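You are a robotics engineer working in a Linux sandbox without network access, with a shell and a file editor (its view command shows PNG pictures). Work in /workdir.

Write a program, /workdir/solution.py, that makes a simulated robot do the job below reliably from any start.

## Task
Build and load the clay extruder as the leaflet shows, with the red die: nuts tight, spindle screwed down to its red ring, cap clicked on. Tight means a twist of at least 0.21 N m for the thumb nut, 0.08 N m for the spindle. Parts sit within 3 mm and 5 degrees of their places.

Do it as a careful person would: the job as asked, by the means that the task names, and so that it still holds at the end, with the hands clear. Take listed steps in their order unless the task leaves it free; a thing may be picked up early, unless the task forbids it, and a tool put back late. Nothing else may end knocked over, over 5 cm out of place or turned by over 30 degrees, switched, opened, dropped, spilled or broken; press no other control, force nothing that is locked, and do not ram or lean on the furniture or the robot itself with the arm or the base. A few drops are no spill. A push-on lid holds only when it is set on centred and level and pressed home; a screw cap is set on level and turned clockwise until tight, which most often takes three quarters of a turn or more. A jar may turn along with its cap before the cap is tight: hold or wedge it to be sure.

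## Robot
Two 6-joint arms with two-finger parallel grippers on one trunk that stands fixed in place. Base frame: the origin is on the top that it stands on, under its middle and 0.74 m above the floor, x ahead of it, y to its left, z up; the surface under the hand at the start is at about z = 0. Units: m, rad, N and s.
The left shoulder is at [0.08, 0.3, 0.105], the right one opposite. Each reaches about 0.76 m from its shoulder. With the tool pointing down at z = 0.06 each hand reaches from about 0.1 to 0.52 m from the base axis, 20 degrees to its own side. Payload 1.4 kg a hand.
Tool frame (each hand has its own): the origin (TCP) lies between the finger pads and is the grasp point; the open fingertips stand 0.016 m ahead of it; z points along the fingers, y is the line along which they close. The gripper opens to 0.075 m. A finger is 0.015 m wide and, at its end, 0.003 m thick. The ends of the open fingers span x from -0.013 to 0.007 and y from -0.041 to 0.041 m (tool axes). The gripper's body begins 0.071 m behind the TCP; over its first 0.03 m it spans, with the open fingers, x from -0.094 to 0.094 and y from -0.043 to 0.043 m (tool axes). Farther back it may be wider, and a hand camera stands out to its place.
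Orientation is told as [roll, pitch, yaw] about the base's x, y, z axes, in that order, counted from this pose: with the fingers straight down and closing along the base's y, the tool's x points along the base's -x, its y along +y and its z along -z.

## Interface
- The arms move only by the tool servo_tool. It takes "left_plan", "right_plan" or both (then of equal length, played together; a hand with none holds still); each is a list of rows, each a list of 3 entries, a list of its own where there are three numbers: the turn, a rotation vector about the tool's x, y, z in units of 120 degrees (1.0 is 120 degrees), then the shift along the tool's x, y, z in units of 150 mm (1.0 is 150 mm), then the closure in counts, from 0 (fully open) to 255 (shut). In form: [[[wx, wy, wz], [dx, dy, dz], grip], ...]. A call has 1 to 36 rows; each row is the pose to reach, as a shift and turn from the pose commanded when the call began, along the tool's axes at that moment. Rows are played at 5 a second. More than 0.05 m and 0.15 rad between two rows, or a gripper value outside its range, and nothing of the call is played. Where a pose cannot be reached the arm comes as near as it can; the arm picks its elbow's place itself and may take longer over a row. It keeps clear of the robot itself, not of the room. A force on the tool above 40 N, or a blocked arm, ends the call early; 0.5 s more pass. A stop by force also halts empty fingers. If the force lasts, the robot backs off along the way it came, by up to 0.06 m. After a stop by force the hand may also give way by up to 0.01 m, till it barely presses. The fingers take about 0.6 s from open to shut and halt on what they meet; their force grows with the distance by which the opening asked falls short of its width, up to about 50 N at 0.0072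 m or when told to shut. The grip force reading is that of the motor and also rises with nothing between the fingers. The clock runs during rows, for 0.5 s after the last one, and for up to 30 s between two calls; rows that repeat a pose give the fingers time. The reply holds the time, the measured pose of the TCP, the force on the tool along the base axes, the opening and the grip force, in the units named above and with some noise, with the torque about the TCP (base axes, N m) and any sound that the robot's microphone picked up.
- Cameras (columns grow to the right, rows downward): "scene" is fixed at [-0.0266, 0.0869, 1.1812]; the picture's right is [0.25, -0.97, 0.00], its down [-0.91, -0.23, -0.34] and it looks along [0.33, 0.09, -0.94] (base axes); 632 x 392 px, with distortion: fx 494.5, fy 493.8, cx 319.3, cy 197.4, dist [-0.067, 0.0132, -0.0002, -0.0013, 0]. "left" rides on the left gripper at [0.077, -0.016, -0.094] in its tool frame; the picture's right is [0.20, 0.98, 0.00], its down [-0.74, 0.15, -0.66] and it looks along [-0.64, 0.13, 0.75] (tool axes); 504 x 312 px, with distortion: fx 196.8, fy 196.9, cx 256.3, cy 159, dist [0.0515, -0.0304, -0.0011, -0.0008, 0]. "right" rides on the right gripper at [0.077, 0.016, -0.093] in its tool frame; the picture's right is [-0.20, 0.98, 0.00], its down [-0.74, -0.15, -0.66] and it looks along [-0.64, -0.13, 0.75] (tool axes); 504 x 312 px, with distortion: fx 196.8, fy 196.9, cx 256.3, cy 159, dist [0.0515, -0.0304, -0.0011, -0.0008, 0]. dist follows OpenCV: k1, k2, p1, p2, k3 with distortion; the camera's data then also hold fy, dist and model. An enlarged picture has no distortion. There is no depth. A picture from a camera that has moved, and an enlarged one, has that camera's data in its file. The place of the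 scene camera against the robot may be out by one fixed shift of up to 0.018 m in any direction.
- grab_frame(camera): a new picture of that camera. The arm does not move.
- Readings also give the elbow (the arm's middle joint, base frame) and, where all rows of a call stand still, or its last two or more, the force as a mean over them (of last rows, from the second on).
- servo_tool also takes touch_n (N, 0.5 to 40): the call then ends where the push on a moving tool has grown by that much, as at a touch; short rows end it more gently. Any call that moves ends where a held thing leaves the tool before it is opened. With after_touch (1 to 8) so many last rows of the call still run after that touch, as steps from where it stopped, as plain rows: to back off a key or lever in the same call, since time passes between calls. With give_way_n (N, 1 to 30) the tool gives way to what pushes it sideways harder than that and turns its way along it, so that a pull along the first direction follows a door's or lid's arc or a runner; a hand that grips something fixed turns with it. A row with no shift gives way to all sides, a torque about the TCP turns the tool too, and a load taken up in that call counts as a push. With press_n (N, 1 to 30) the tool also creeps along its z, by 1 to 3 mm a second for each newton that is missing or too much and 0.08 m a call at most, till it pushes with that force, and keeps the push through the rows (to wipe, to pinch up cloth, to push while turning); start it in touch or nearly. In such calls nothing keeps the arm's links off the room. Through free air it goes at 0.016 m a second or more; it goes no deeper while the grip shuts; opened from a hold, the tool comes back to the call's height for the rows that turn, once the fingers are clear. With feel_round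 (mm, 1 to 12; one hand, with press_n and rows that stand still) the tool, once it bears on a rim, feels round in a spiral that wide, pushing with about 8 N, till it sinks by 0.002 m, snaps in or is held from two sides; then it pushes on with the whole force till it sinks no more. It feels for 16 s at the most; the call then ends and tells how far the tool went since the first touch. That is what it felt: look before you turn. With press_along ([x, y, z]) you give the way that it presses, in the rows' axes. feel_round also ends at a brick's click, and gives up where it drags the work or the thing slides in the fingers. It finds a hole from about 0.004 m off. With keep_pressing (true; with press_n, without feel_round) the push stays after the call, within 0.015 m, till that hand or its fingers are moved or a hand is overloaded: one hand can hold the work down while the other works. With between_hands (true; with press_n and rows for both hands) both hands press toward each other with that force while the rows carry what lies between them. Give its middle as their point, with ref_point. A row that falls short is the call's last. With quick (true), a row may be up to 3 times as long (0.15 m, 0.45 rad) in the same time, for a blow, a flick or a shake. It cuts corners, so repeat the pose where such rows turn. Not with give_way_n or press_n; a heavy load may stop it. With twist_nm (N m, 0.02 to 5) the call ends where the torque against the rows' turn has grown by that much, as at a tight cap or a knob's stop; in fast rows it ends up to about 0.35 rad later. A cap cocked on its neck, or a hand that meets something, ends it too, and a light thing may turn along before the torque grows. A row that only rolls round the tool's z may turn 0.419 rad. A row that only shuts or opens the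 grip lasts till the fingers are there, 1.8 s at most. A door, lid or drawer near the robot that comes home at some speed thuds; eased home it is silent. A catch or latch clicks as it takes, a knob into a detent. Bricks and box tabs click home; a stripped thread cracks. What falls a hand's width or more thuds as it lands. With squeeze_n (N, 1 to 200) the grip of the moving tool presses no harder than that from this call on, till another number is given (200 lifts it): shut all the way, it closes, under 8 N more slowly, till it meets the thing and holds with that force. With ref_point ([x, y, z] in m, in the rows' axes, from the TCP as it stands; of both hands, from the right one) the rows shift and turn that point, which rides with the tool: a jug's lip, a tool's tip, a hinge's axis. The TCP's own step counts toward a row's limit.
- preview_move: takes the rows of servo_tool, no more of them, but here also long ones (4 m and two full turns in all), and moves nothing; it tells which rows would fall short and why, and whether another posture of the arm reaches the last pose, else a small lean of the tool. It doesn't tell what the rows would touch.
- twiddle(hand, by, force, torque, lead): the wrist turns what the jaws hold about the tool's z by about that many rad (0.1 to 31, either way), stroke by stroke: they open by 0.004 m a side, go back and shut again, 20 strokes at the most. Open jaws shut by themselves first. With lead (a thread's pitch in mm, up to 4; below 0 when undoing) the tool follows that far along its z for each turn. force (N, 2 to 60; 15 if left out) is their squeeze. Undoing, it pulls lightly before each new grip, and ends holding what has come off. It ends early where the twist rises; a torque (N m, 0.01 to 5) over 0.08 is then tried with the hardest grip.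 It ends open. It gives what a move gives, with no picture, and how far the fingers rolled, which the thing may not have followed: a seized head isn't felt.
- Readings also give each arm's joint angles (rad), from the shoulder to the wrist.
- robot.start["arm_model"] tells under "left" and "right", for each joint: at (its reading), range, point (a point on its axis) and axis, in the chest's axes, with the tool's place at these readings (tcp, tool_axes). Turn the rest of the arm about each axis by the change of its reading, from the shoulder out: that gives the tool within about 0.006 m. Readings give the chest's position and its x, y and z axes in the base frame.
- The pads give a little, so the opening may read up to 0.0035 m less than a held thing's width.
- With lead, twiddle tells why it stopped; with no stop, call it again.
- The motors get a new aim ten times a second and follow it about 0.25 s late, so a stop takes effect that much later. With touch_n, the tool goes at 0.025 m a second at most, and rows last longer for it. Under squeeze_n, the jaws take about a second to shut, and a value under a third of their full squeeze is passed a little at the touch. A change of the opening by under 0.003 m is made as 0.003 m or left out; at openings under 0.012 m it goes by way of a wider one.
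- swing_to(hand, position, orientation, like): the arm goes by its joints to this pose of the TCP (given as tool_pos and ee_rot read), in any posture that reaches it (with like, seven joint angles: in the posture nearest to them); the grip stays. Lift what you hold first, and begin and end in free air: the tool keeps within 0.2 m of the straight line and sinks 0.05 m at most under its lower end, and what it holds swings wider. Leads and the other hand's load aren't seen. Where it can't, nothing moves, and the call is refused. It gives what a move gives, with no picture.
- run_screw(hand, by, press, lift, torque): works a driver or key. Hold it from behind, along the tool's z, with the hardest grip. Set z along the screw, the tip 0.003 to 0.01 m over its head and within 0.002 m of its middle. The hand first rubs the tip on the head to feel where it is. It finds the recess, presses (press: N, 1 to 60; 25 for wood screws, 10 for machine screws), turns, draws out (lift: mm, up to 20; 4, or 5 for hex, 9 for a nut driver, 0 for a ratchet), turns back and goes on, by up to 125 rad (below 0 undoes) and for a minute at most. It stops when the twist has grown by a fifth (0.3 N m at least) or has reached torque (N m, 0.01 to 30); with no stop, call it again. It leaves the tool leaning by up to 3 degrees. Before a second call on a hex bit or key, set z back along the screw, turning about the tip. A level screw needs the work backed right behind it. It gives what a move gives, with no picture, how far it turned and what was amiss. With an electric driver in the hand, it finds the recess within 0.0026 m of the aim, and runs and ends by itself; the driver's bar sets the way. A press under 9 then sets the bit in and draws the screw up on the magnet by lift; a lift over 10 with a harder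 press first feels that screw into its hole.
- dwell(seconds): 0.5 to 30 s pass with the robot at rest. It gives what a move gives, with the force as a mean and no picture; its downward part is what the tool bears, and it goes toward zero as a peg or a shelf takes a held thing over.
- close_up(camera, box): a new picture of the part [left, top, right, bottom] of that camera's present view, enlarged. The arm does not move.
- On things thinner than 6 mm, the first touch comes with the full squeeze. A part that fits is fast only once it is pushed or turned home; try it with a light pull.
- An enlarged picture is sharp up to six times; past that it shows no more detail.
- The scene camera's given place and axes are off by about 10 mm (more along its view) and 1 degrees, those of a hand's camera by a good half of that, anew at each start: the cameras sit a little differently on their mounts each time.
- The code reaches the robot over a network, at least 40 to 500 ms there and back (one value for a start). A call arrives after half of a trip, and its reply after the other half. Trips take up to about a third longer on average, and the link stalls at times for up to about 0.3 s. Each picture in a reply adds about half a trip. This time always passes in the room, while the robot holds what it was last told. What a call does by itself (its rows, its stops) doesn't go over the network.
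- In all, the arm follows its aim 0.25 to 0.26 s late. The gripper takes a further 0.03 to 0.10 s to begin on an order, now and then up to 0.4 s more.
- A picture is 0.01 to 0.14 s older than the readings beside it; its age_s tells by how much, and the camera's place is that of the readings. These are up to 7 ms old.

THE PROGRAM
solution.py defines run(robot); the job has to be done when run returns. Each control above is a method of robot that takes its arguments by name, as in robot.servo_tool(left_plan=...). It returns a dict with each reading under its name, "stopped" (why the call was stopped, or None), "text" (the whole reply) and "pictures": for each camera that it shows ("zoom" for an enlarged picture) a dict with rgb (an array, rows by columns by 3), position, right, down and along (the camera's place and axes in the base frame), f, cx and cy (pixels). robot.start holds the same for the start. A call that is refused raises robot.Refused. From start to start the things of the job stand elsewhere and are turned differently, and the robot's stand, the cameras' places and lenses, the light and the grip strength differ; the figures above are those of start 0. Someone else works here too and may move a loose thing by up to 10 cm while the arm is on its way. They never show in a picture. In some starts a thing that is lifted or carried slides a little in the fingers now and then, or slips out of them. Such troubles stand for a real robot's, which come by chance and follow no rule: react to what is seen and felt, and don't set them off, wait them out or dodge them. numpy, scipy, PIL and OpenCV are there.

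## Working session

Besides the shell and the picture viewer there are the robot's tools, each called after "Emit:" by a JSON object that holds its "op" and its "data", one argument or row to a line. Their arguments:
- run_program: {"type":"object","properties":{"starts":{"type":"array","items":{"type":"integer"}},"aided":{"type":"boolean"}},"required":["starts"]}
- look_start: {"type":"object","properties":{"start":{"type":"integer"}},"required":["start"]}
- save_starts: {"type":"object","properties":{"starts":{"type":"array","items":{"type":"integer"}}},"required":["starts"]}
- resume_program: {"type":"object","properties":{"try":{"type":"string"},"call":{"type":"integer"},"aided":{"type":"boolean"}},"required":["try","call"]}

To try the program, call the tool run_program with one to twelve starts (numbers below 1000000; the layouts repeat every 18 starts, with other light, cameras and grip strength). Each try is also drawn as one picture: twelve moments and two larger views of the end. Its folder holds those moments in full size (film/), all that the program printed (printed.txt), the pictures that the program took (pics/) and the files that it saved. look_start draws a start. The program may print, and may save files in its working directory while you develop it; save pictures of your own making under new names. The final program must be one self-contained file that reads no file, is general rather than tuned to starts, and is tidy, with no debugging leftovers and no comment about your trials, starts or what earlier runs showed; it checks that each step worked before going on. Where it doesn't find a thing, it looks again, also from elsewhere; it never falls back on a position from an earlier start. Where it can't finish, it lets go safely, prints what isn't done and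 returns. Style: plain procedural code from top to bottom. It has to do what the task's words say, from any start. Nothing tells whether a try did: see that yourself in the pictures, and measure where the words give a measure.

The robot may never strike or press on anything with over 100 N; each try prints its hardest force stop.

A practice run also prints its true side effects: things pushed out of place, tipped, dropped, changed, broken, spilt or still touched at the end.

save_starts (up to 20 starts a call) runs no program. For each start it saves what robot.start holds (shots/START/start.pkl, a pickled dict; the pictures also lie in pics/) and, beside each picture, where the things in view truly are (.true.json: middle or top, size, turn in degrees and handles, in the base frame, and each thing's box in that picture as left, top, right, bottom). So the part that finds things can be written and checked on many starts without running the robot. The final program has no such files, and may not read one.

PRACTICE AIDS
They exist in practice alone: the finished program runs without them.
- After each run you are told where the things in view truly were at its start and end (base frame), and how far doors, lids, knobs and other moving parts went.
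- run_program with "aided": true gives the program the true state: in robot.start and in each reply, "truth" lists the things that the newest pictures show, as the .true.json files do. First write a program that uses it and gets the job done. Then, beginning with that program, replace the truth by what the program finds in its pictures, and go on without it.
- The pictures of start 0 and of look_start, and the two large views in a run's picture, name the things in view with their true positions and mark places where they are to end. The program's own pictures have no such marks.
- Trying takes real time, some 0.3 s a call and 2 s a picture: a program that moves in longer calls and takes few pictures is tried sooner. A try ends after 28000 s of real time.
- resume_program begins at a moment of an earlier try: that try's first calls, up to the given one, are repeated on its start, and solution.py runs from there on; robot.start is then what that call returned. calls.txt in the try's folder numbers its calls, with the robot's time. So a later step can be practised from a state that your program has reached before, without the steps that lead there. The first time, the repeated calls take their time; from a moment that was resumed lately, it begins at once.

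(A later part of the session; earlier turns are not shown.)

```bash
cd /workdir; cat src/4_arm.py src/5_motion.py src/6_find.py
```

```text
# ---------------------------------------------------------------- the arm's kinematics and errors

LOW = np.array([-2.5, -1.536, .58, -1.536, -1.536, -2.059])
HIGH = np.array([2.5, 2.059, 3.054, 1.536, 1.536, 2.059])
UPPER_ARM, FOREARM, WRIST, HAND = .264, (.245, 0, .06), .074, (-.044, 0, -.1663)
DOWNWARD = np.diag([-1., 1, -1, 1])
LEFT_CAMERA = dict(position=(.077, -.016, -.093), right=(.2032, .9791, .0009), down=(-.7384, .1539, -.6566),
                   along=(-.643, .1328, .7542))
# What the readings do not show, as (typical value, spread); the calibration estimates it.
ERRORS = dict(offset=([0] * 6, [.002] + [.04] * 5), mount=([0] * 6, [.008, .008, .012] + [.008] * 3),
              base=([0, 0, -.003, 0, -.015, 0], [1e-5, 1e-5, .004, .005, .006, 1e-5]),
              sag=([.001, .002, .007, .014], [.001, .001, .003, .006]), slack=([.003] * 4, [.002] * 4),
              play=([0] * 6, [.002, 1e-5, 1e-5, 1e-5, .001, .001]), stand=([0] * 3, [.05, .05, .1]))


def links(joints):
    """Frames of the upper arm, the forearm, the wrist and the tool, from the arm's foot."""
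    q = np.moveaxis(np.asarray(joints), -1, 0)
    upper = spin(2, q[0]) @ shift(.02) @ spin(1, q[1])
    fore = upper @ shift(z=UPPER_ARM) @ spin(1, q[2] - np.pi / 2)
    wrist = fore @ shift(*FOREARM) @ spin(1, q[3] - np.pi / 2)
    return upper, fore, wrist, wrist @ shift(z=-WRIST) @ spin(0, q[4]) @ spin(2, q[5]) @ shift(*HAND) @ DOWNWARD


def base_of(arm):
    return arm['foot'] @ frame(*np.split(arm['errors']['base'], 2))


def tool_at(arm, joints):
    return base_of(arm) @ links(joints)[3]


def solve_links(tool):
    """Joint angles for one tool pose from the arm's foot, or an array of them; NaN where the arm is too short."""
    hand = tool @ DOWNWARD @ inverse(shift(*HAND))
    x, y, z = np.moveaxis(hand[..., :3, 3], -1, 0)
    yaw = np.arctan2(y, x)
    local = spin(2, -yaw) @ hand
    pitch = np.arctan2(local[..., 0, 2], local[..., 2, 2])
    out, up = np.hypot(x, y) - .02 + WRIST * np.sin(pitch), z + WRIST * np.cos(pitch)
    fore = norm(FOREARM)
    cosine = (out ** 2 + up ** 2 - UPPER_ARM ** 2 - fore ** 2) / (2 * UPPER_ARM * fore)
    bend = np.arccos(np.where(abs(cosine) < 1, cosine, np.nan))
    shoulder = np.arctan2(out, up) - np.arctan2(fore * np.sin(bend), UPPER_ARM + fore * cosine)
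    elbow = bend + np.arctan2(FOREARM[2], FOREARM[0])
    return np.stack([yaw, shoulder, elbow, wrapped(pitch + np.pi - shoulder - elbow),
                     -np.arcsin(np.clip(local[..., 1, 2], -1, 1)), np.arctan2(local[..., 1, 0], local[..., 1, 1])], -1)


def joints_for(arm, tool):
    return solve_links(inverse(base_of(arm)) @ tool)


def jacobian(joints):
    """Shift and turn of the TCP, in base axes, for each radian of each joint."""
    tools = links(joints + np.eye(7, 6, -1) * 1e-6)[3]
    return np.c_[tools[1:, :3, 3] - tools[0, :3, 3], rotvec(tools[1:] @ inverse(tools[0]))].T / 1e-6


def burden(joints):
    """The torques of the arm's own weight on its joints."""
    upper, fore, wrist, tool = links(joints)
    outward = spin(2, np.asarray(joints)[..., 0])[..., :3, 0]
    mass = (tool @ [-.04, 0, -.11, 1])[..., :3]
    shoulder, elbow, pitch, hand = [(point * outward).sum(-1) for point in (upper[..., :3, 3], fore[..., :3, 3], wrist[..., :3, 3], mass)]
    sideways = (np.cross(mass - (wrist @ [0, 0, -WRIST, 1])[..., :3], [0, 0, -1]) * wrist[..., :3, 0]).sum(-1)
    return 9.8 * np.stack([0 * hand, 1.2 * elbow + .9 * (pitch + hand) - 3 * shoulder, .9 * (pitch + hand - 2 * elbow),
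                           .9 * (hand - pitch), .7 * sideways, 0 * hand], -1)


def bending(arm, joints):
    """How far the true joints lie from the motors: fixed offsets, and sag and slack under the arm's weight."""
    torque = burden(joints)
    return arm['errors']['offset'] + torque * np.pad(arm['errors']['sag'], 1) + np.tanh(torque / .05) * np.pad(arm['errors']['slack'], 1)


def true_joints(arm, motor_angles, way):
    return motor_angles + bending(arm, motor_angles) + arm['errors']['play'] * way


def motors_for(arm, joints):
    return joints - bending(arm, joints - arm['errors']['offset'])


def leeway(arm, joints):
    """Distance to the nearest joint limit, negative where the joints cannot be reached."""
    angles = joints - arm['errors']['offset']
    return np.nan_to_num(np.minimum(angles - LOW, HIGH - angles).min(-1), nan=-1.)


def mount_of(arm):
    mount = axes_of(LEFT_CAMERA)
    if arm['hand'] == 'right':
        mount = np.diag([1, -1, 1, 1]) @ mount @ np.diag([-1, 1, 1, 1])
    return mount @ frame(*np.split(arm['errors']['mount'], 2))


def reading(arm, name):
    return np.array(arm['reply'][arm['hand'] + '_' + name])


def motors(arm):
    """The motors' angles; they follow from the tool's reading more finely than they are read themselves."""
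    q, side = reading(arm, 'joint angles'), np.sign(arm['foot'][1, 3])
    coarse = np.array([-side * q[0], q[1], q[3], q[4], side * (q[5] - np.pi / 2), side * q[6]])
    tool = frame(reading(arm, 'tool_pos'), Rotation.from_euler('xyz', reading(arm, 'ee_rot')).as_rotvec()) @ DOWNWARD
    fine = solve_links(inverse(arm['foot']) @ tool)
    return fine if abs(fine - coarse).max() < .006 else coarse


def joints_now(arm):
    return true_joints(arm, motors(arm), arm['way'])


def tool_now(arm):
    return tool_at(arm, joints_now(arm))
# ---------------------------------------------------------------- moving the soft joints

STICTION = np.array([8, 7, 10, 15, 17, 17]) / 1000  # how far a joint trails its aim, and more for each N m of burden
RUBBING = np.array([0, 2, 1.6, 5, 25, 0]) / 1000
DROOP = np.array([0, .1, .5, 1, 10, 0]) / 1000
STIFFNESS = np.array([80, 80, 70, 11, 9, 8])
WEIGHTS = dict(die=.3, barrel=1.85, slug=.7, piston=.8, crosshead=1.6, nut=.5, spindle=1., handle=.3, cap=.05)


def new_arm(robot, hand):
    arm = dict(robot=robot, hand=hand, foot=shift(.06, .3 if hand == 'left' else -.3, .105), reply=robot.start, grip=0,
               way=np.zeros(6), errors={name: np.array(value, float) for name, (value, _) in ERRORS.items()},
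               lenses=robot.start['pictures'], scene=axes_of(robot.start['pictures']['scene']), things=[], held=None,
               thread=None, stiction=STICTION, heard='', barred=[], bare=np.zeros((0, 3)), dice=np.random.default_rng(0))
    anchor(arm)
    return arm


def call(arm, control, **arguments):
    """Uses one of the robot's controls, keeps its readings and sounds, and notes which way each motor last turned."""
    before = motors(arm)
    try:
        arm['reply'] = getattr(arm['robot'], control)(**arguments)
    except arm['robot'].Refused as refusal:
        raise Setback(f'a move was refused ({refusal})')
    arm['heard'] += str(arm['reply'].get('heard', ''))
    arm['way'] = np.clip(arm['way'] + (motors(arm) - before) / .002, -1, 1)
    return arm['reply']


def anchor(arm):
    """Makes the commanded pose known by commanding the place where the arm stands."""
    arm['aim'] = np.clip(motors(arm), LOW + .01, HIGH - .01)
    tool = arm['foot'] @ links(arm['aim'])[3]
    angles = Rotation.from_matrix((tool @ DOWNWARD)[:3, :3]).as_euler('xyz')
    call(arm, 'swing_to', hand=arm['hand'], position=tool[:3, 3].tolist(), orientation=angles.tolist())


def divide(start, goal, step=.04, turn=.12):
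    """Evenly spaced joint rows from start to goal with no more than this shift and turn of the tool in each."""
    ends = links(np.linspace(start, goal, 21))[3]
    moves = inverse(ends[:-1]) @ ends[1:]
    count = 20 * max(norm(moves[:, :3, 3], axis=1).max() / step, norm(rotvec(moves), axis=1).max() / turn)
    return list(np.linspace(start, goal, int(count) + 2)[1:])


def play(arm, aims, **options):
    """Plays rows of motor angles. Returns why the arm stopped early, or None."""
    aims = list(np.clip(aims, LOW + .002, HIGH - .002))
    aims = [row for a, b in zip([arm['aim']] + aims, aims) for row in divide(a, b, .049, .148)]
    for first in range(0, len(aims), 36):
        batch = aims[first:first + 36]
        moves = inverse(links(arm['aim'])[3]) @ links(batch)[3]
        rows = [[(rotvec(move) / np.radians(120)).tolist(), (move[:3, 3] / .15).tolist(), arm['grip']] for move in moves]
        reply = call(arm, 'servo_tool', **{arm['hand'] + '_plan': rows}, **options)
        arm['aim'] = batch[-1]
        stopped = reply['stopped'] or ('out of reach' if 'out of reach' in reply['text'] else None)
        if stopped == 'out of reach':
            failed = min(norm(np.array(batch) - motors(arm), axis=1).argmin() + 2, len(batch) - 1)
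            arm['barred'].append(true_joints(arm, batch[failed], 0))
        if stopped:
            anchor(arm)
            return stopped
    return None


def strain(arm, joints, push, twist):
    """How far the motors must aim beyond the joints to bear the held part, push it down and twist it clockwise."""
    if not arm['held']:
        return np.zeros(6)
    force = np.array([0, 0, WEIGHTS[arm['held']['kind']] - push])
    lever = links(joints)[3][:3, :3] @ middle_of(arm['held'])
    return jacobian(joints).T @ np.r_[force, np.cross(lever, force) - [0, 0, twist]] / STIFFNESS


def follow(arm, path, push=0., twist=0., **options):
    """Moves the motors along a path, leading each joint by its friction so that it arrives, and learns that friction."""
    path = np.array([motors(arm)] + list(path))
    steps, whole, torques = np.diff(path, axis=0), path[-1] - path[0], burden(path[1:])
    ways = np.where(abs(steps) > .002, np.sign(steps), np.sign(whole) * (abs(whole) > .0015))
    plain = np.array([row + strain(arm, row, push, twist) for row in path[1:]]) - DROOP * torques
    aims = list(plain + ways * (arm['stiction'] + RUBBING * abs(torques)))
    stopped = play(arm, aims + [aims[-1]] * 2 + [plain[-1]], **options)
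    if not (stopped or push or twist):
        short = np.clip((path[-1] - motors(arm)) * ways[-1], -.01, .01) * (whole * ways[-1] > .04)
        arm['stiction'] = np.clip(arm['stiction'] + .15 * short, STICTION / 3, STICTION * 2)
    return stopped


def between(start, goal, step=.01):
    """Tool poses along the straight line from start to goal."""
    turn = rotvec(inverse(start) @ goal)
    count = int(max(norm(goal[:3, 3] - start[:3, 3]) / step, norm(turn) / .1)) + 1
    return np.array([shift(*(goal - start)[:3, 3] * share) @ start @ frame(turn=turn * share) for share in np.linspace(0, 1, count + 1)[1:]])


def aims_for(arm, tools):
    joints = joints_for(arm, np.array(tools))
    if leeway(arm, joints).min() < -.02:
        raise Setback('a pose is out of reach')
    return motors_for(arm, joints)


def glide(arm, goal, step=.01, **options):
    """Moves the tool in a straight line."""
    return follow(arm, aims_for(arm, between(tool_now(arm), goal, step)), **options)


def settle(arm, goal, tolerance=.0007, tries=7):
    """Repeats a move until the fingertips stand at the goal, to twice the tolerance in height."""
    for _ in range(tries):
        tool = tool_now(arm)
        if norm((tool - goal)[:3] @ [0, 0, .016, 1] * [1, 1, .5]) < tolerance and norm(rotvec(inverse(goal) @ tool)) < .012:
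            break
        follow(arm, aims_for(arm, [goal]))


def set_gap(arm, gap, **options):
    """Opens or shuts the fingers. Returns the gap that they reach."""
    arm['grip'] = int(np.clip(round(255 * (1 - gap / .075)), 0, 255))
    play(arm, [arm['aim']] * 3, **options)
    return reading(arm, 'finger_gap')
# ---------------------------------------------------------------- finding things on the table

COUNTS = {'stand': 1, 'die': 1, 'green die': 1, 'yellow die': 1, 'cap': 1, 'nut': 2, 'crosshead': 1, 'handle': 1,
          'block': 1, 'bag': 1, 'barrel': 1, 'piston': 1, 'slug': 2, 'spindle': 1}
SEEN = .22  # the least quality of a measurement that counts
CELL = .0025
GRID = np.stack(np.meshgrid(np.arange(.02, .8, CELL), np.arange(-1, 1, CELL), indexing='ij'), -1)


def cells_of(places):
    """The grid's indices at these places."""
    return tuple(np.moveaxis(np.clip(((places - GRID[0, 0]) / CELL).astype(int), 0, np.array(GRID.shape[:2]) - 1), -1, 0))


def camera_pose(arm, camera):
    return arm['scene'] if camera == 'scene' else tool_now(arm) @ mount_of(arm)


def look(arm, camera, points=None, margin=0.):
    """An enlarged view of these points and a margin in metres round them, or the whole view. None if out of sight."""
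    lens, pose = arm['lenses'][camera], camera_pose(arm, camera)
    size = np.array(np.shape(lens['rgb'])[1::-1])
    middle, half = size / 2, size / 2
    if points is not None:
        local = apply(inverse(pose), points)
        if local[:, 2].min() < .01:
            return None
        flat = np.clip(local[:, :2] / local[:, 2:], -1.4, 1.4)
        radial = np.polyval([*lens.get('dist', [0, 0])[1::-1], 1], (flat ** 2).sum(1, keepdims=True))
        flat = flat * radial * lens['f'] + [lens['cx'], lens['cy']]
        middle = (flat.min(0) + flat.max(0)) / 2
        if (middle < 0).any() or (middle > size).any():
            return None
        half = size / 2 * np.clip(((np.ptp(flat, axis=0) + 2 * margin * lens['f'] / local[:, 2].mean()) / size).max(), 1 / 6, 1)
        middle = np.clip(middle, half, size - half)
    box = np.r_[middle - half, middle + half].round().astype(int).tolist()
    return make_view(arm['robot'].close_up(camera=camera, box=box)['pictures']['zoom'], pose)


def likelihood(tints, colour):
    """How much these tints, counted from the table's, speak for a colour, 0 to 1."""
    table = np.exp(-.5 * ((tints / [.05, .06, .12]) ** 2).sum(-1))
    if colour == 'table':
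        return table / (table + .1)
    expected = TINTS[colour] - TINTS['table']
    chroma, lightness = .04 + .17 * norm(expected[:2]), .15 if colour in ('steel', 'mirror', 'brass') else .075
    own = np.exp(-.5 * (((tints - expected) / [chroma, chroma, lightness]) ** 2).sum(-1))
    return own / (own + table + .1)


def plan_view(view, height):
    """The view's tints laid on the grid at this height, counted from the table's; far off where nothing is seen."""
    flat = pixels(view, np.dstack([GRID, np.full(GRID.shape[:2], height)]))
    seen = ((flat > 0) & (flat < view['size'] - 1)).all(-1)
    tints = sample(view['tint'], np.clip(flat, -1, 9999))
    table = seen & (abs(GRID - [.35, 0]) < [.25, .6]).all(-1)
    return np.where(seen[..., None], tints - np.median(tints[table], 0) if table.any() else 9, 9)


def footprint(kind, pose):
    """The colours that a thing shows from above, cell by cell, and the height at which it shows most."""
    reach = int(norm(apply(pose, corners(SHAPES[kind]))[:, :2], axis=1).max() / CELL) + 6
    cells = np.stack(np.meshgrid(*[np.arange(-reach, reach + 1)] * 2, indexing='ij'), -1)
    above = dict(pose=shift(z=10) @ spin(0, np.pi), f=10 / CELL, centre=np.zeros(2))
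    depth, colour = first_hit(above, cells.reshape(-1, 2) * [1, -1], [(SHAPES[kind], pose)])
    return colour.reshape(cells.shape[:2]), 10 - np.median(depth[np.isfinite(depth)])


def candidates(view, kind, count, taken):
    """The likeliest poses of a kind of thing, by its colours and its shape from above, with bare table round it."""
    lying = LYING.get(kind, np.eye(4))
    colours, height = footprint(kind, lying)
    tints = plan_view(view, height)
    body = (colours != 'table').astype(np.uint8)
    masks = {name: colours == name for name in set(colours.ravel()) if (colours == name).sum() > 8}
    masks['table'] = cv2.dilate(body, np.ones((11, 11))) - cv2.dilate(body, np.ones((5, 5)))
    chances = {name: np.float32(likelihood(tints, name)) for name in masks}
    yaws, scores = np.arange(0, SYMMETRY.get(kind, .1), np.radians(10)), []
    for yaw in yaws:
        turn = cv2.getRotationMatrix2D((len(body) // 2,) * 2, np.degrees(yaw), 1)
        sums = {name: cv2.filter2D(chances[name], -1, cv2.warpAffine(np.float32(mask), turn, body.shape),
                                   borderType=cv2.BORDER_CONSTANT) for name, mask in masks.items()}
        scores.append(sums.pop('table') / masks['table'].sum() * sum(sums.values()) / body.sum())
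    best, found = np.max(scores, 0) * ~taken, []
    while len(found) < count and best.max() > .12:
        cell = np.unravel_index(best.argmax(), best.shape)
        found.append(shift(*GRID[cell]) @ spin(2, yaws[np.argmax([score[cell] for score in scores])]) @ lying)
        best[norm(GRID - GRID[cell], axis=-1) < .025] = 0
    return found


def agreement(view, solids, pose, others=()):
    """How well a body's colours at this pose match the view, 0 to 1; NaN if it is mostly hidden."""
    flat = pixels(view, apply(pose, corners(solids)))
    room = .3 * np.ptp(flat, axis=0).max()
    low, high = np.maximum(flat.min(0) - room, 0), np.minimum(flat.max(0) + room, view['size'] - 1)
    spots = np.stack(np.meshgrid(*np.linspace(low, high, 40).T), -1).reshape(-1, 2)
    (depth, colour), (hiding, _) = first_hit(view, spots, [(solids, pose)]), first_hit(view, spots, others)
    own, table = (colour != 'table') & (depth < hiding), np.isinf(depth) & np.isinf(hiding)
    inside = ((flat > 0) & (flat < view['size'])).all(1).mean()
    if (depth < hiding).sum() * inside < .45 * np.isfinite(depth).sum() or min(own.sum(), table.sum()) < 10:
        return np.nan
    tints = sample(view['tint'], spots[None])[0]
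    strange = norm((tints - TINTS['table']) * [1, 1, .3], axis=1)
    tints = tints - np.median(tints[table & (strange <= np.median(strange[table]))], 0)
    return sum(likelihood(tints[own & (colour == name)], name).sum() for name in set(colour[own])) / own.sum()


def bodies(things, but=None):
    return [(SHAPES[thing['kind']], thing['pose']) for thing in things if thing is not but]


def in_view(arm, camera, but=None):
    """The bodies that may hide a thing from this camera or stand behind it."""
    known = bodies([thing for thing in arm['things'] if thing['kind'] not in ('leaflet', 'bag')], but)
    if camera == 'scene':
        return known
    return known + [(hand_shape(reading(arm, 'finger_gap')), tool_now(arm))]


def slot_along_y(view, pose):
    """The die's pose, turned so that its y axis runs along the slot: the darkest line across the boss."""
    poses = pose @ spin(2, np.radians(np.arange(-90, 90, 1.)))
    line = [(x, y, .016) for x in (-.0015, 0, .0015) for y in np.linspace(-.012, .012, 25)]
    lightness = sample(view['smooth'], np.array([pixels(view, apply(turned, line)) for turned in poses])).mean((1, 2))
    return poses[gaussian_filter1d(lightness, 4, mode='wrap').argmin()]


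def measure(arm, camera, kind, guess, doubt, but=None):
    """Fits a thing that stands on the table within doubt of the guess. Returns its pose and the quality (0 to 1, or NaN)."""
    shape, others = SHAPES[kind], in_view(arm, camera, but)
    view = look(arm, camera, apply(guess, corners(shape)), doubt + .008)
    if view is None:
        return guess, np.nan
    height = .015 if camera == 'scene' else .002
    spread = [doubt + .002, doubt + .002, height, .01, .01, .15 if kind in SYMMETRY else 1e-3]
    found = fit(view, shape, guess, spread, others, search=doubt)
    found = fit(view, shape, found['pose'], spread, others, search=.003)
    pose = slot_along_y(view, found['pose']) if kind == 'die' else found['pose']
    return pose, found['score'] * agreement(view, shape, pose, others) * min(1, found['count'] / 25)


def on_table(arm, camera, kind, pose, give=0.):
    """The pose moved along the line of sight until the thing rests on the table, whose height may be out by the give."""
    lying, eye = LYING.get(kind, np.eye(4)), camera_pose(arm, camera)[:3, 3]
    foot = pose @ inverse(lying)
    place = eye + (foot[:3, 3] - eye) * (eye[2] - np.clip(foot[2, 3], -give, give)) / (eye[2] - foot[2, 3])
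    return shift(*place) @ spin(2, heading(foot)) @ lying


def covered(things):
    """The cells of the grid that these things cover."""
    taken = np.zeros(GRID.shape[:2], np.uint8)
    for solids, pose in bodies(things):
        cells = (apply(pose, corners(solids))[:, :2] - GRID[0, 0]) / CELL
        cv2.fillConvexPoly(taken, cv2.convexHull(np.int32(cells[:, ::-1])), 1)
    return taken > 0


def out_of_reach(arm):
    """The cells of the grid that are too far from the shoulder on the stand's side to matter."""
    sides = [np.sign(thing['pose'][1, 3]) for thing in arm['things'] if thing['kind'] == 'stand'] or [-1, 1]
    return np.min([norm(GRID - [.06, .3 * side], axis=-1) for side in sides], 0) > .66


def find_leaflet(view):
    """The leaflet leans back from the nearest long side of the largest white patch."""
    white = np.uint8((likelihood(plan_view(view, 0), 'white') > .4) & (GRID[..., 0] > .3))
    patches = cv2.findContours(cv2.dilate(white, np.ones((3, 3))), cv2.RETR_EXTERNAL, cv2.CHAIN_APPROX_SIMPLE)[0]
    if not patches:
        return []
    loop = cv2.approxPolyDP(cv2.convexHull(max(patches, key=cv2.contourArea)), 4, True)[:, 0]
    loop = GRID[loop[:, 1], loop[:, 0]]
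    sides = [(a, b) for a, b in zip(loop, np.roll(loop, 1, 0)) if .2 < norm(a - b) < .5]
    if not sides:
        return []
    a, b = min(sides, key=lambda side: side[0][0] + side[1][0])
    yaw = wrapped(np.arctan2(*(b - a)[::-1]) + np.pi / 2, np.pi)
    return [dict(kind='leaflet', pose=shift(*(a + b) / 2) @ spin(2, yaw) @ spin(1, np.radians(35)))]


def bare_table(view):
    """Points of the table that this view shows with nothing near them."""
    bare = cv2.blur(np.float32(likelihood(plan_view(view, 0), 'table') > .5), (28, 28))[::8, ::8] > .93
    return np.c_[GRID[::8, ::8][bare], np.zeros(bare.sum())]


def missing(arm):
    kinds = [thing['kind'] for thing in arm['things']]
    return {kind: count - kinds.count(kind) for kind, count in COUNTS.items() if kinds.count(kind) < count}


def scan(arm, camera):
    """Adds to the list of things those that are missing from it and that this camera shows now."""
    view = look(arm, camera)
    if camera == 'scene':
        arm['bare'] = np.vstack([arm['bare'], bare_table(view)])
        if not any(thing['kind'] == 'leaflet' for thing in arm['things']):
            arm['things'] += find_leaflet(view)
    for kind, count in missing(arm).items():
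        found = []
        for guess in candidates(view, kind, count + 3, covered(arm['things']) | out_of_reach(arm)):
            pose, quality = measure(arm, camera, kind, guess, .03 if kind in ('stand', 'bag') else .01)
            found.append((np.nan_to_num(quality), dict(kind=kind, pose=on_table(arm, camera, kind, pose))))
            if sum(quality > .45 for quality, _ in found) >= count:
                break
        for quality, thing in sorted(found, key=lambda item: -item[0]):
            if quality > SEEN and kind in missing(arm) and not covered(arm['things'])[cells_of(thing['pose'][:2, 3])]:
                arm['things'].append(thing)
```

```bash
cd /workdir; cat src/7_route.py src/8_calibrate.py src/9_grasp.py
```

```text
# ---------------------------------------------------------------- keeping clear of things

MAST = [rod('black', 58, 0, 50), rod('black', 36, 0, 900)]
FOOT = [rod('black', 48, -105, 45), rod('black', 68, -105, 18), slab('black', 43, 113, -105, -44)]
CARRY = .05  # the height at which parts are carried over the table
HAND_BALLS = np.array([(x, y, -91, 20) for x in (-74, -54, -34, -14) for y in (-23, 0, 23)]
                      + [(-44, 0, -125, 35), (-44, 0, -150, 35), (20, 0, -112, 11), (42, 0, -112, 11), (62, 0, -108, 11)]) / 1000


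def finger_balls(gap):
    balls = []
    for z in (14.5, 8, 0, -11, -24, -37, -50, -62):
        low, high, thick = [np.interp(-z, *np.array(FINGER).T[[0, i]] * [[-1], [1]]) for i in (1, 2, 3)]
        for x in np.linspace(low + thick / 2, high - thick / 2, 4):
            balls += [(x, side * (500 * gap + thick / 2), z, thick / 2) for side in (-1, 1)]
    return np.array(balls) / 1000


def filling(solids, pose):
    """Balls (x, y, z, radius) that roughly fill a body."""
    balls = []
    for part in solids:
        radius = np.clip(part['half'].min(), .005, .012)
        axes = [np.linspace(-1, 1, int(2 * half / radius / 1.5) + 1) * max(half - radius, 0) for half in part['half']]
        centres = np.stack(np.meshgrid(*axes), -1).reshape(-1, 3)
        if part['radius']:
            centres[:, :2] /= np.maximum(norm(centres[:, :2], axis=1) / max(part['radius'] - radius, 1e-4), 1)[:, None]
        if part['half'][2] > .001:
            balls += [(*centre, radius) for centre in apply(pose, centres + part['middle'])]
    return np.array(balls)


def tool_balls(arm, gap, held=None):
    """The hand, with the thing that it holds, as balls in the tool's frame."""
    balls = [finger_balls(gap), HAND_BALLS, [(.083, -.017 * np.sign(arm['foot'][1, 3]), -.102, .02)]]
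    return np.vstack(balls + ([filling(SHAPES[held['kind']], held['pose'])] if held else []))


def distance_to(solids, pose, points):
    """Distance of points from a body, negative inside."""
    local, nearest = apply(inverse(pose), points), np.inf
    for part in solids:
        if part['half'][2] > .001:
            x, y, z = np.moveaxis(abs(local - part['middle']) - part['half'] + np.array([1, 1, 0]) * part['radius'], -1, 0)
            flat = np.hypot(np.maximum(x, 0), np.maximum(y, 0)) + np.minimum(np.maximum(x, y), 0) - part['radius']
            nearest = np.minimum(nearest, np.hypot(np.maximum(flat, 0), np.maximum(z, 0)) + np.minimum(np.maximum(flat, z), 0))
    return nearest


def clearance(arm, joints, balls, obstacles, floor=0.):
    """For rows of joint angles, the room between the arm and the obstacles, the table at that floor, and the robot itself."""
    joints = np.atleast_2d(joints)
    reached = leeway(arm, joints) > .02
    room = np.full(len(joints), -1.)
    if not reached.any():
        return room
    upper, fore, wrist, tool = [base_of(arm) @ link for link in links(joints[reached])]

    def placed(link, local):
        return np.array(local)[:, :3] @ link[:, :3, :3].transpose(0, 2, 1) + link[:, None, :3, 3]

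    hand = np.concatenate([placed(tool, balls), placed(wrist, [(0, 0, 0), (0, 0, -WRIST), (.05, 0, -WRIST)])], 1)
    points = np.concatenate([hand, placed(fore, [(x, 0, .06) for x in (.04, .09, .14, .19)])], 1)
    radii = np.r_[balls[:, 3], [.045] * 3, [.035] * 4]
    nearest = points[..., 2] - floor
    for solids, pose in obstacles:
        near = norm(points - pose[:3, 3], axis=-1) < norm(corners(solids), axis=1).max() + .12
        nearest[near] = np.minimum(nearest[near], distance_to(solids, pose, points[near]))
    itself = np.minimum(distance_to(MAST, np.eye(4), points), distance_to(FOOT, arm['foot'], points))
    folded = norm(hand[:, :, None] - placed(upper, [(0, 0, z) for z in (.06, .12, .18)])[:, None], axis=-1).min(-1) - .038
    itself = np.min([(itself - radii).min(1), (folded - radii[:-4]).min(1), norm(fore[:, :2, 3], axis=1) - .12], 0)
    room[reached] = np.minimum((nearest - radii).min(1), 2.5 * itself)  # the robot's own place is known better
    for barred in arm['barred']:
        room[reached] = np.minimum(room[reached], .2 * (norm(joints[reached] - barred, axis=1) - .15))
    return room


def hazard(arm, joints):
    """How badly a held part would land from here: from high up, tilted, or on other things."""
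    if not arm['held']:
        return np.zeros(joints.shape[:-1])
    kind, parts = arm['held']['kind'], tool_at(arm, joints) @ arm['held']['pose']
    tilt = np.arccos(np.clip(parts[..., 2, 2], -1, 1)) * (kind not in LYING)
    open_table = cv2.distanceTransform(np.uint8(~covered(arm['things'])), cv2.DIST_L2, 3) * CELL
    above_things = np.clip(2 - open_table[cells_of(parts[..., :2, 3])] / .025, 0, 1)
    return np.maximum(parts[..., 2, 3] - CARRY, 0) / .025 + tilt / .1 + 3 * above_things


def waypoints(arm, start, goal, spread):
    """Random joint angles round the way from start to goal; most of them keep a held part level and low."""
    dice, count = arm['dice'], 300
    joints = start + dice.choice(np.linspace(0, 1, 5), (count, 1)) * (goal - start) + dice.normal(0, spread, (count, 6))
    if not arm['held']:
        return joints
    parts = tool_at(arm, joints) @ arm['held']['pose']
    if arm['held']['kind'] not in LYING:
        parts[:, :3, :3] = spin(2, np.arctan2(parts[:, 1, 0], parts[:, 0, 0]))[:, :3, :3]
    parts[:, 2, 3] = CARRY + dice.choice([0, 0, 0, .02, .05, .1, .15], count)
    return np.where(dice.random((count, 1)) < spread / 3, joints, joints_for(arm, parts @ inverse(arm['held']['pose'])))


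def route(arm, goal, balls, obstacles, margin):
    """Joint waypoints to the goal that keep the margin, except near ends that lie closer. None if there is no way."""
    ends = np.array([np.clip(joints_now(arm), LOW + arm['errors']['offset'] + .025, HIGH + arm['errors']['offset'] - .025), goal])
    room, tools = clearance(arm, ends, balls, obstacles) - .003, tool_at(arm, ends)

    def clear(rows, floor=0.):
        away = norm(tool_at(arm, rows)[:, None, :3, 3] - tools[:, :3, 3], axis=-1)
        return clearance(arm, rows, balls, obstacles, floor) > np.minimum(margin, (room + .2 * np.maximum(away - .035, 0)).min(1))

    exits = joints_for(arm, np.array([leaned(arm, shift(z=up) @ tool @ shift(z=-back)) for tool in tools
                                      for up, back in ((.025, 0), (.06, 0), (.1, 0), (0, .05), (0, .1))]))
    nodes, lengths, free = np.vstack([ends, exits[clear(exits)]]), np.zeros((2, 2)), set()
    for spread in (.15 if arm['held'] else 0, .25, .4, .6):
        if spread:
            fresh = np.vstack([waypoints(arm, *ends, spread * share) for share in (1, 2)])
            nodes = np.vstack([nodes, arm['dice'].permutation(fresh[clear(fresh, .01 if arm['held'] else .06)])[:60]])
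        steps, old = nodes[:, None] - nodes, lengths
        risk = hazard(arm, np.array([nodes + share * steps for share in (.15, .5, .85)])).mean(0)
        lengths = norm(steps * [2, 2, 2, 1, 1, .5], axis=-1) * (1 + risk) + .2
        lengths[:len(old), :len(old)][np.isinf(old)] = np.inf
        for _ in range(150):
            before = dijkstra(lengths, indices=1, return_predecessors=True)[1]
            path = [0]
            while path[-1] > -1 and path[-1] != 1:
                path.append(before[path[-1]])
            if path[-1] != 1:
                break
            for a, b in zip(path, path[1:]):
                if (a, b) not in free and not clear(np.array(divide(nodes[a], nodes[b], .012, .06))).all():
                    lengths[a, b] = lengths[b, a] = np.inf
                    break
                free.add((a, b))
            else:
                return list(nodes[path[1:]])
    return None


def travel(arm, goal, margin=.025):
    """Moves through free air to these joint angles."""
    if leeway(arm, goal) < 0:
        raise Setback('a pose is out of reach')
    balls = tool_balls(arm, reading(arm, 'finger_gap'), arm['held'])
    for share in (1, .5, .3):
        path = route(arm, goal, balls, bodies(arm['things']), margin * share)
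        if path:
            aims = [motors(arm)] + list(motors_for(arm, np.array(path)))
            stopped = follow(arm, [row for a, b in zip(aims, aims[1:]) for row in divide(a, b)])
            if stopped:
                raise Setback(f'the arm was stopped on its way ({stopped})')
            return
    raise Setback('there is no clear way for the arm')


def leaned(arm, tool, point=(0, 0, 0)):
    """The tool's pose, leaned about one of its points no more than the wrist needs: ahead, or outward off to the side."""
    pivot = apply(tool, point)
    outward = np.arctan2(*(pivot - arm['foot'][:3, 3])[1::-1])
    hinge = shift(*pivot) @ spin(2, outward - np.clip(outward, -.55, .55))
    options = hinge @ spin(1, -np.arange(0, 1.2, .01)) @ inverse(hinge) @ tool
    return options[np.argmax(leeway(arm, joints_for(arm, options)) > .03)]


def plumb(arm, tool, start, end):
    """Moves the hand straight up or down, from one height above this pose to another."""
    heights = np.linspace(start, end, int(abs(end - start) / .012) + 2)[1:]
    return follow(arm, aims_for(arm, [leaned(arm, shift(z=z) @ tool) for z in heights]))


def rise(arm, height):
    return plumb(arm, tool_now(arm), 0, height)


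def parked(arm, swing=1.9):
    """The arm swung to its own side with the hand high; it is drawn in when it points at the table."""
    shoulder = 0 if swing > 1.5 else -.45
    return np.array([swing * np.sign(arm['foot'][1, 3]), shoulder, 1 - shoulder, 1.3, 0, 0])
# ---------------------------------------------------------------- calibrating the arm on the stand

TYPICAL, SPREAD = [np.concatenate([entry[i] for entry in ERRORS.values()]).astype(float) for i in (0, 1)]
STAND_MIDDLE = np.array([0, 0, .06])
STAND_MARKS = np.array([(x, y, z, 1) for y in (-POST, POST) for x, z in ((-.05, 0), (.05, 0), (0, .05), (0, .17))])


def with_errors(arm, vector):
    cuts = np.cumsum([len(value) for value, _ in ERRORS.values()])[:-1]
    return dict(arm, errors=dict(zip(ERRORS, np.split(vector, cuts))))


def stand_seen(arm, first, angles, ways):
    """Where the hand camera has the stand, first taken to be at that pose, for rows of motor angles."""
    x, y, yaw = arm['errors']['stand']
    return inverse(tool_at(arm, true_joints(arm, angles, ways)) @ mount_of(arm)) @ first @ shift(x, y) @ spin(2, yaw)


def differences(poses, others):
    return np.concatenate([(poses - others)[..., :3, :] @ np.append(STAND_MIDDLE, 1), rotvec(poses @ inverse(others))], -1)


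def next_viewpoint(arm, first, estimate, doubt, margin):
    """Of many clear poses that show the stand, the joint angles that tell most about the errors."""
    dice, count = arm['dice'], 4000
    towards = np.arctan2(*(stand_of(arm)[:2, 3] - arm['foot'][:2, 3])[::-1])
    cameras = (shift(*apply(stand_of(arm), [0, 0, .08])) @ spin(2, towards + dice.uniform(-1.4, 1.4, count))
               @ spin(1, np.pi / 2 + dice.uniform(.2, 1.2, count)) @ spin(2, -np.pi / 2 + dice.uniform(-1, 1, count)))
    cameras[:, :3, 3] -= cameras[:, :3, 2] * dice.uniform(.2, .38, (count, 1))
    cameras = cameras @ spin(0, dice.uniform(-.5, -.2, count)) @ spin(1, dice.uniform(-.4, .4, count))
    marks = inverse(cameras) @ stand_of(arm) @ STAND_MARKS.T
    above_fingers = (abs(marks[:, :2] / marks[:, 2:3] + [[0], [.42]]) < [[1.1], [.33]]).all(1)
    cameras = cameras[above_fingers.mean(1) > .6]
    options = joints_for(arm, cameras @ inverse(mount_of(arm)))
    options = options[leeway(arm, options) > .12][:250]
    options = options[clearance(arm, options, tool_balls(arm, .075), bodies(arm['things']), floor=.06) > margin]
    if not len(options):
        raise Setback('there is no clear view of the stand')
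    angles = motors_for(arm, options)
    seen = np.array([stand_seen(with_errors(arm, estimate + change), first, angles, 0) for change in np.eye(len(estimate) + 1, len(estimate), -1) * 1e-5])
    slopes = differences(seen[1:], seen[0]).transpose(1, 2, 0) / 1e-5 / np.array([.001] * 3 + [.003] * 3)[:, None]
    gain = np.linalg.slogdet(np.eye(6) + slopes @ doubt @ slopes.transpose(0, 2, 1))[1]
    best = np.argmax(gain - .5 * norm(options - joints_now(arm), axis=1))
    return options[best], np.sqrt(np.diag(slopes[best] @ doubt @ slopes[best].T)[:3].max()) / 1000


def sight_stand(arm, doubt):
    """The stand as the hand camera shows it now, or None."""
    guess, shape = stand_of(arm), SHAPES['stand']
    view = look(arm, arm['hand'], apply(guess, corners(shape)), doubt + .01)
    if view is None:
        return None
    others, pivot = in_view(arm, arm['hand'], arm['stand']), apply(guess, STAND_MIDDLE)
    along = (pivot - view['pose'][:3, 3]) / norm(pivot - view['pose'][:3, 3])
    fits = []
    for depth in np.array([0, -.4, .4, -.8, .8]) * doubt:
        found = fit(view, shape, shift(*along * depth) @ guess, [doubt] * 3 + [2 * doubt] * 3, others[-1:], doubt)
        found = fit(view, shape, found['pose'], [.02] * 3 + [.06] * 3, others[-1:], .003)
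        fits.append(fit(view, shape, found['pose'], [.02] * 3 + [.06] * 3, others, pivot=apply(found['pose'], STAND_MIDDLE)))
        if fits[-1]['score'] > .75:
            break
    best = max(fits, key=lambda found: found['score'])
    if best['score'] < .62 or best['count'] < 80:
        return None
    whiten = np.linalg.cholesky(inverse(inverse(best['weight']) + np.diag(np.square([.0004] * 3 + [.0015] * 3)))).T
    return dict(angles=motors(arm), way=arm['way'], camera=view['pose'], pose=best['pose'], whiten=whiten)


def stand_of(arm):
    return arm['stand']['pose']


def calibrate(arm, wanted=14):
    """Estimates the arm's errors and the stand's pose from views of the stand; the scene's things move along with it."""
    first, estimate, doubt, sights = stand_of(arm), TYPICAL, np.diag(SPREAD ** 2), []

    def misfit(vector):
        batch = {key: np.array([sight[key] for sight in sights]) for key in sights[0]}
        expected = batch['camera'] @ stand_seen(with_errors(arm, vector), first, batch['angles'], batch['way'])
        miss = (batch['whiten'] @ differences(expected, batch['pose'])[..., None])[..., 0]
        return np.r_[(miss / (1 + (miss ** 2).sum(1, keepdims=True) / 20) ** .25).ravel(), (vector - TYPICAL) / SPREAD]

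    for _ in range(2 * wanted):
        margin = .07 if len(sights) < 2 else .04
        joints, unsure = next_viewpoint(arm, first, estimate, doubt, margin)
        travel(arm, joints, margin)
        call(arm, 'dwell', seconds=.5)
        sight = sight_stand(arm, min(2 * unsure + .005, .07))
        if sight:
            sights.append(sight)
            solved = least_squares(misfit, estimate, x_scale=SPREAD, max_nfev=30)
            estimate, doubt = solved.x, inverse(solved.jac.T @ solved.jac)
            arm['errors'] = with_errors(arm, estimate)['errors']
            x, y, yaw = arm['errors']['stand']
            correction = first @ shift(x, y) @ spin(2, yaw) @ inverse(stand_of(arm))
            arm['scene'], arm['bare'] = correction @ arm['scene'], apply(correction, arm['bare'])
            for thing in arm['things']:
                thing['pose'] = correction @ thing['pose']
        if len(sights) == wanted:
            return
    if len(sights) < wanted / 2:
        raise Setback('the hand camera does not show the stand well')
# ---------------------------------------------------------------- choosing how to hold a part

# width between the fingers, height of the contact and of the fingertips (mm); squeeze (N); leans that suit the seat (degrees)
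GRIPS = dict(die=(45, 12.8, 9.3, 45, (-14, -12, -10)), barrel=(57, 80, 75, 45, range(4, 33, 4)),
             slug=(42, 24, 18, 4, range(0, 37, 4)), piston=(22, 27, 21, 30, range(0, 37, 4)),
             crosshead=(32, 7, 1.5, 45, range(-28, 29, 4)), nut=(30, 11, 4, 40, range(27, 40, 4)),
             spindle=(28, 65, 54, 45, range(44, 61, 4)),
             handle=(28, 12.5, 7.5, 40, range(24, 41, 4)), cap=(22, 10, 4, 40, range(24, 41, 4)))
ALL_ROUND, BOTH_WAYS = np.radians(np.arange(-180, 180, 15)), np.array([0, np.pi])
# The directions in which the fingers may close on a part, on the table and at its seat, where they are not free.
TABLE_YAWS = dict(die=BOTH_WAYS, crosshead=BOTH_WAYS, handle=BOTH_WAYS, spindle=BOTH_WAYS)
SEAT_YAWS = dict(die=BOTH_WAYS, barrel=BOTH_WAYS, crosshead=BOTH_WAYS, handle=np.radians([-46, 46]))
# How far above its seat a part is still free, and how far above it the straight way down begins.
FREE = dict(die=(.007, .11), barrel=(.009, .03), slug=(.019, .034), piston=(.022, .034), crosshead=(.009, .012),
            nut=(.011, .022), spindle=(.008, .019), handle=(.032, .04), cap=(.012, .02))
ROOM = .012


def grip_pose(kind, yaw, lean):
    """The tool's pose on a part, in the part's frame, for one yaw or an array of them."""
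    _, contact, tip = np.array(GRIPS[kind][:3]) / 1000
    ahead = .006 if kind in LYING else .016 - (contact - tip - .006 * abs(np.sin(lean))) / np.cos(lean)
    return shift(z=contact) @ spin(2, yaw) @ spin(1, -lean) @ DOWNWARD @ shift(z=-ahead)


def open_gap(kind):
    """The gap for going down over a part; at the die the fingertips are to land on the flange."""
    return GRIPS[kind][0] / 1000 + (.007 if kind == 'die' else .016)


def hover_back(kind):
    """How far back along its axis the tool stands to look at a part before it takes it."""
    return .026 + (height_of(kind) - GRIPS[kind][2] / 1000 if kind not in LYING else .026)


def ease(arm, paths, gap, obstacles):
    """For paths of tool poses, how much room they leave in the worst place, up to ROOM; joint limits count too."""
    joints = joints_for(arm, paths)
    score = np.minimum(leeway(arm, joints).min(1) * .1 - .003, ROOM)
    reached = score > 0
    if reached.any():
        room = clearance(arm, joints[reached].reshape(-1, 6), tool_balls(arm, gap), obstacles, floor=-.008)
        score[reached] = np.minimum(score[reached], room.reshape(reached.sum(), -1).min(1))
    return score


def pick_ease(arm, kind, tools, obstacles):
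    """The ease of taking a part with the tool at each of these poses."""
    paths = np.stack([tools @ shift(z=-hover_back(kind)), tools @ shift(z=-hover_back(kind) / 2), tools, shift(z=.028) @ tools], 1)
    return ease(arm, paths, open_gap(kind), obstacles) - .001 * abs(np.nan_to_num(joints_for(arm, tools)[:, 4:])).sum(1)


def best_pick(arm, thing, lean, skews=(0,)):
    """The easiest yaw at which to take a thing with this lean, after its ease."""
    yaws = np.add.outer(skews, TABLE_YAWS.get(thing['kind'], ALL_ROUND)).ravel()
    score = pick_ease(arm, thing['kind'], thing['pose'] @ grip_pose(thing['kind'], yaws, lean), bodies(arm['things'], thing))
    return score.max(), yaws[score.argmax()]


def best_seat(arm, thing, seat, lean):
    """The easiest yaw at which to bring a thing to its seat with this lean, after its ease."""
    kind, obstacles = thing['kind'], bodies(arm['things'], thing)
    yaws = SEAT_YAWS.get(kind, ALL_ROUND)
    tools = seat @ grip_pose(kind, yaws, lean)
    paths = np.stack([shift(z=FREE[kind][0]) @ tools, shift(z=.004) @ tools], 1)
    score = ease(arm, paths, GRIPS[kind][0] / 1000 - .006, obstacles) - .002 * abs(np.nan_to_num(joints_for(arm, tools)[:, 4:])).sum(1)
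    return score.max(), yaws[score.argmax()]


def choose_grip(arm, thing, seat):
    """The lean and yaw for taking a thing, and the yaw at its seat, that suit both places best. None if none does."""
    choices, leans = [], np.radians(GRIPS[thing['kind']][4])
    seats = [best_seat(arm, thing, seat, lean) for lean in leans]
    for lean, (giving, seat_yaw) in zip(leans, seats):
        taking, yaw = best_pick(arm, thing, lean)
        if taking > .002 and giving >= min(0, max(seats)[0]):
            choices.append((min(taking, giving) + .3 * max(taking, giving) - .004 * abs(lean), lean, yaw, seat_yaw))
    return max(choices)[1:] if choices else None


def free_spots(arm, kind, but=None):
    """Poses on bare table, clear of the other things, at which a part may be laid down."""
    reach = norm(arm['bare'][:, :2] - arm['foot'][:2, 3], axis=1)
    spots, lying = arm['bare'][(reach > .15) & (reach < .46)], LYING.get(kind, np.eye(4))
    room = np.min([distance_to(solids, pose, spots + [0, 0, .003]) for solids, pose in bodies(arm['things'], but)], 0)
    room -= norm(apply(lying, corners(SHAPES[kind]))[:, :2], axis=1).max()
    spots = spots[room > min(.03, np.sort(room)[-10:].min() - 1e-6)]
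    return np.array([shift(*spot) @ spin(2, yaw) @ lying for spot in arm['dice'].permutation(spots)[:40] for yaw in ALL_ROUND[::2]])


def choose_detour(arm, thing, seat):
    """The lean and yaw for taking a thing, and a pose to lay it down at from which it can go to its seat."""
    kind, obstacles = thing['kind'], bodies(arm['things'], thing)
    leans = np.radians(np.arange(-36, 37, 6))
    leans = np.r_[np.radians(82) + leans, -np.radians(82) - leans] if kind in LYING else leans
    skews = np.radians([0, -15, 15, -30, 30] if kind == 'handle' else [0])
    picks = sorted(((*best_pick(arm, thing, lean, skews), lean) for lean in leans), reverse=True)
    seats = sorted(((best_seat(arm, thing, seat, lean)[0], lean) for lean in np.radians(GRIPS[kind][4])), reverse=True)
    spots = free_spots(arm, kind, thing)
    retaking = np.max([np.minimum(giving + .004, pick_ease(arm, kind, spots @ grip_pose(kind, yaw, lean), obstacles))
                       for giving, lean in seats[:6:2] for yaw in BOTH_WAYS], 0)
    choices = []
    for taking, yaw, lean in picks[:4]:
        score = np.minimum(retaking, pick_ease(arm, kind, spots @ grip_pose(kind, yaw, lean), obstacles))
        choices.append((min(taking, score.max()) + .3 * max(taking, score.max()), taking, lean, yaw, score.argmax()))
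    score, taking, lean, yaw, spot = max(choices)
    if taking < -.001:
        raise Setback(f'the {kind} lies where the fingers cannot take it')
    return lean, yaw, spots[spot]
```

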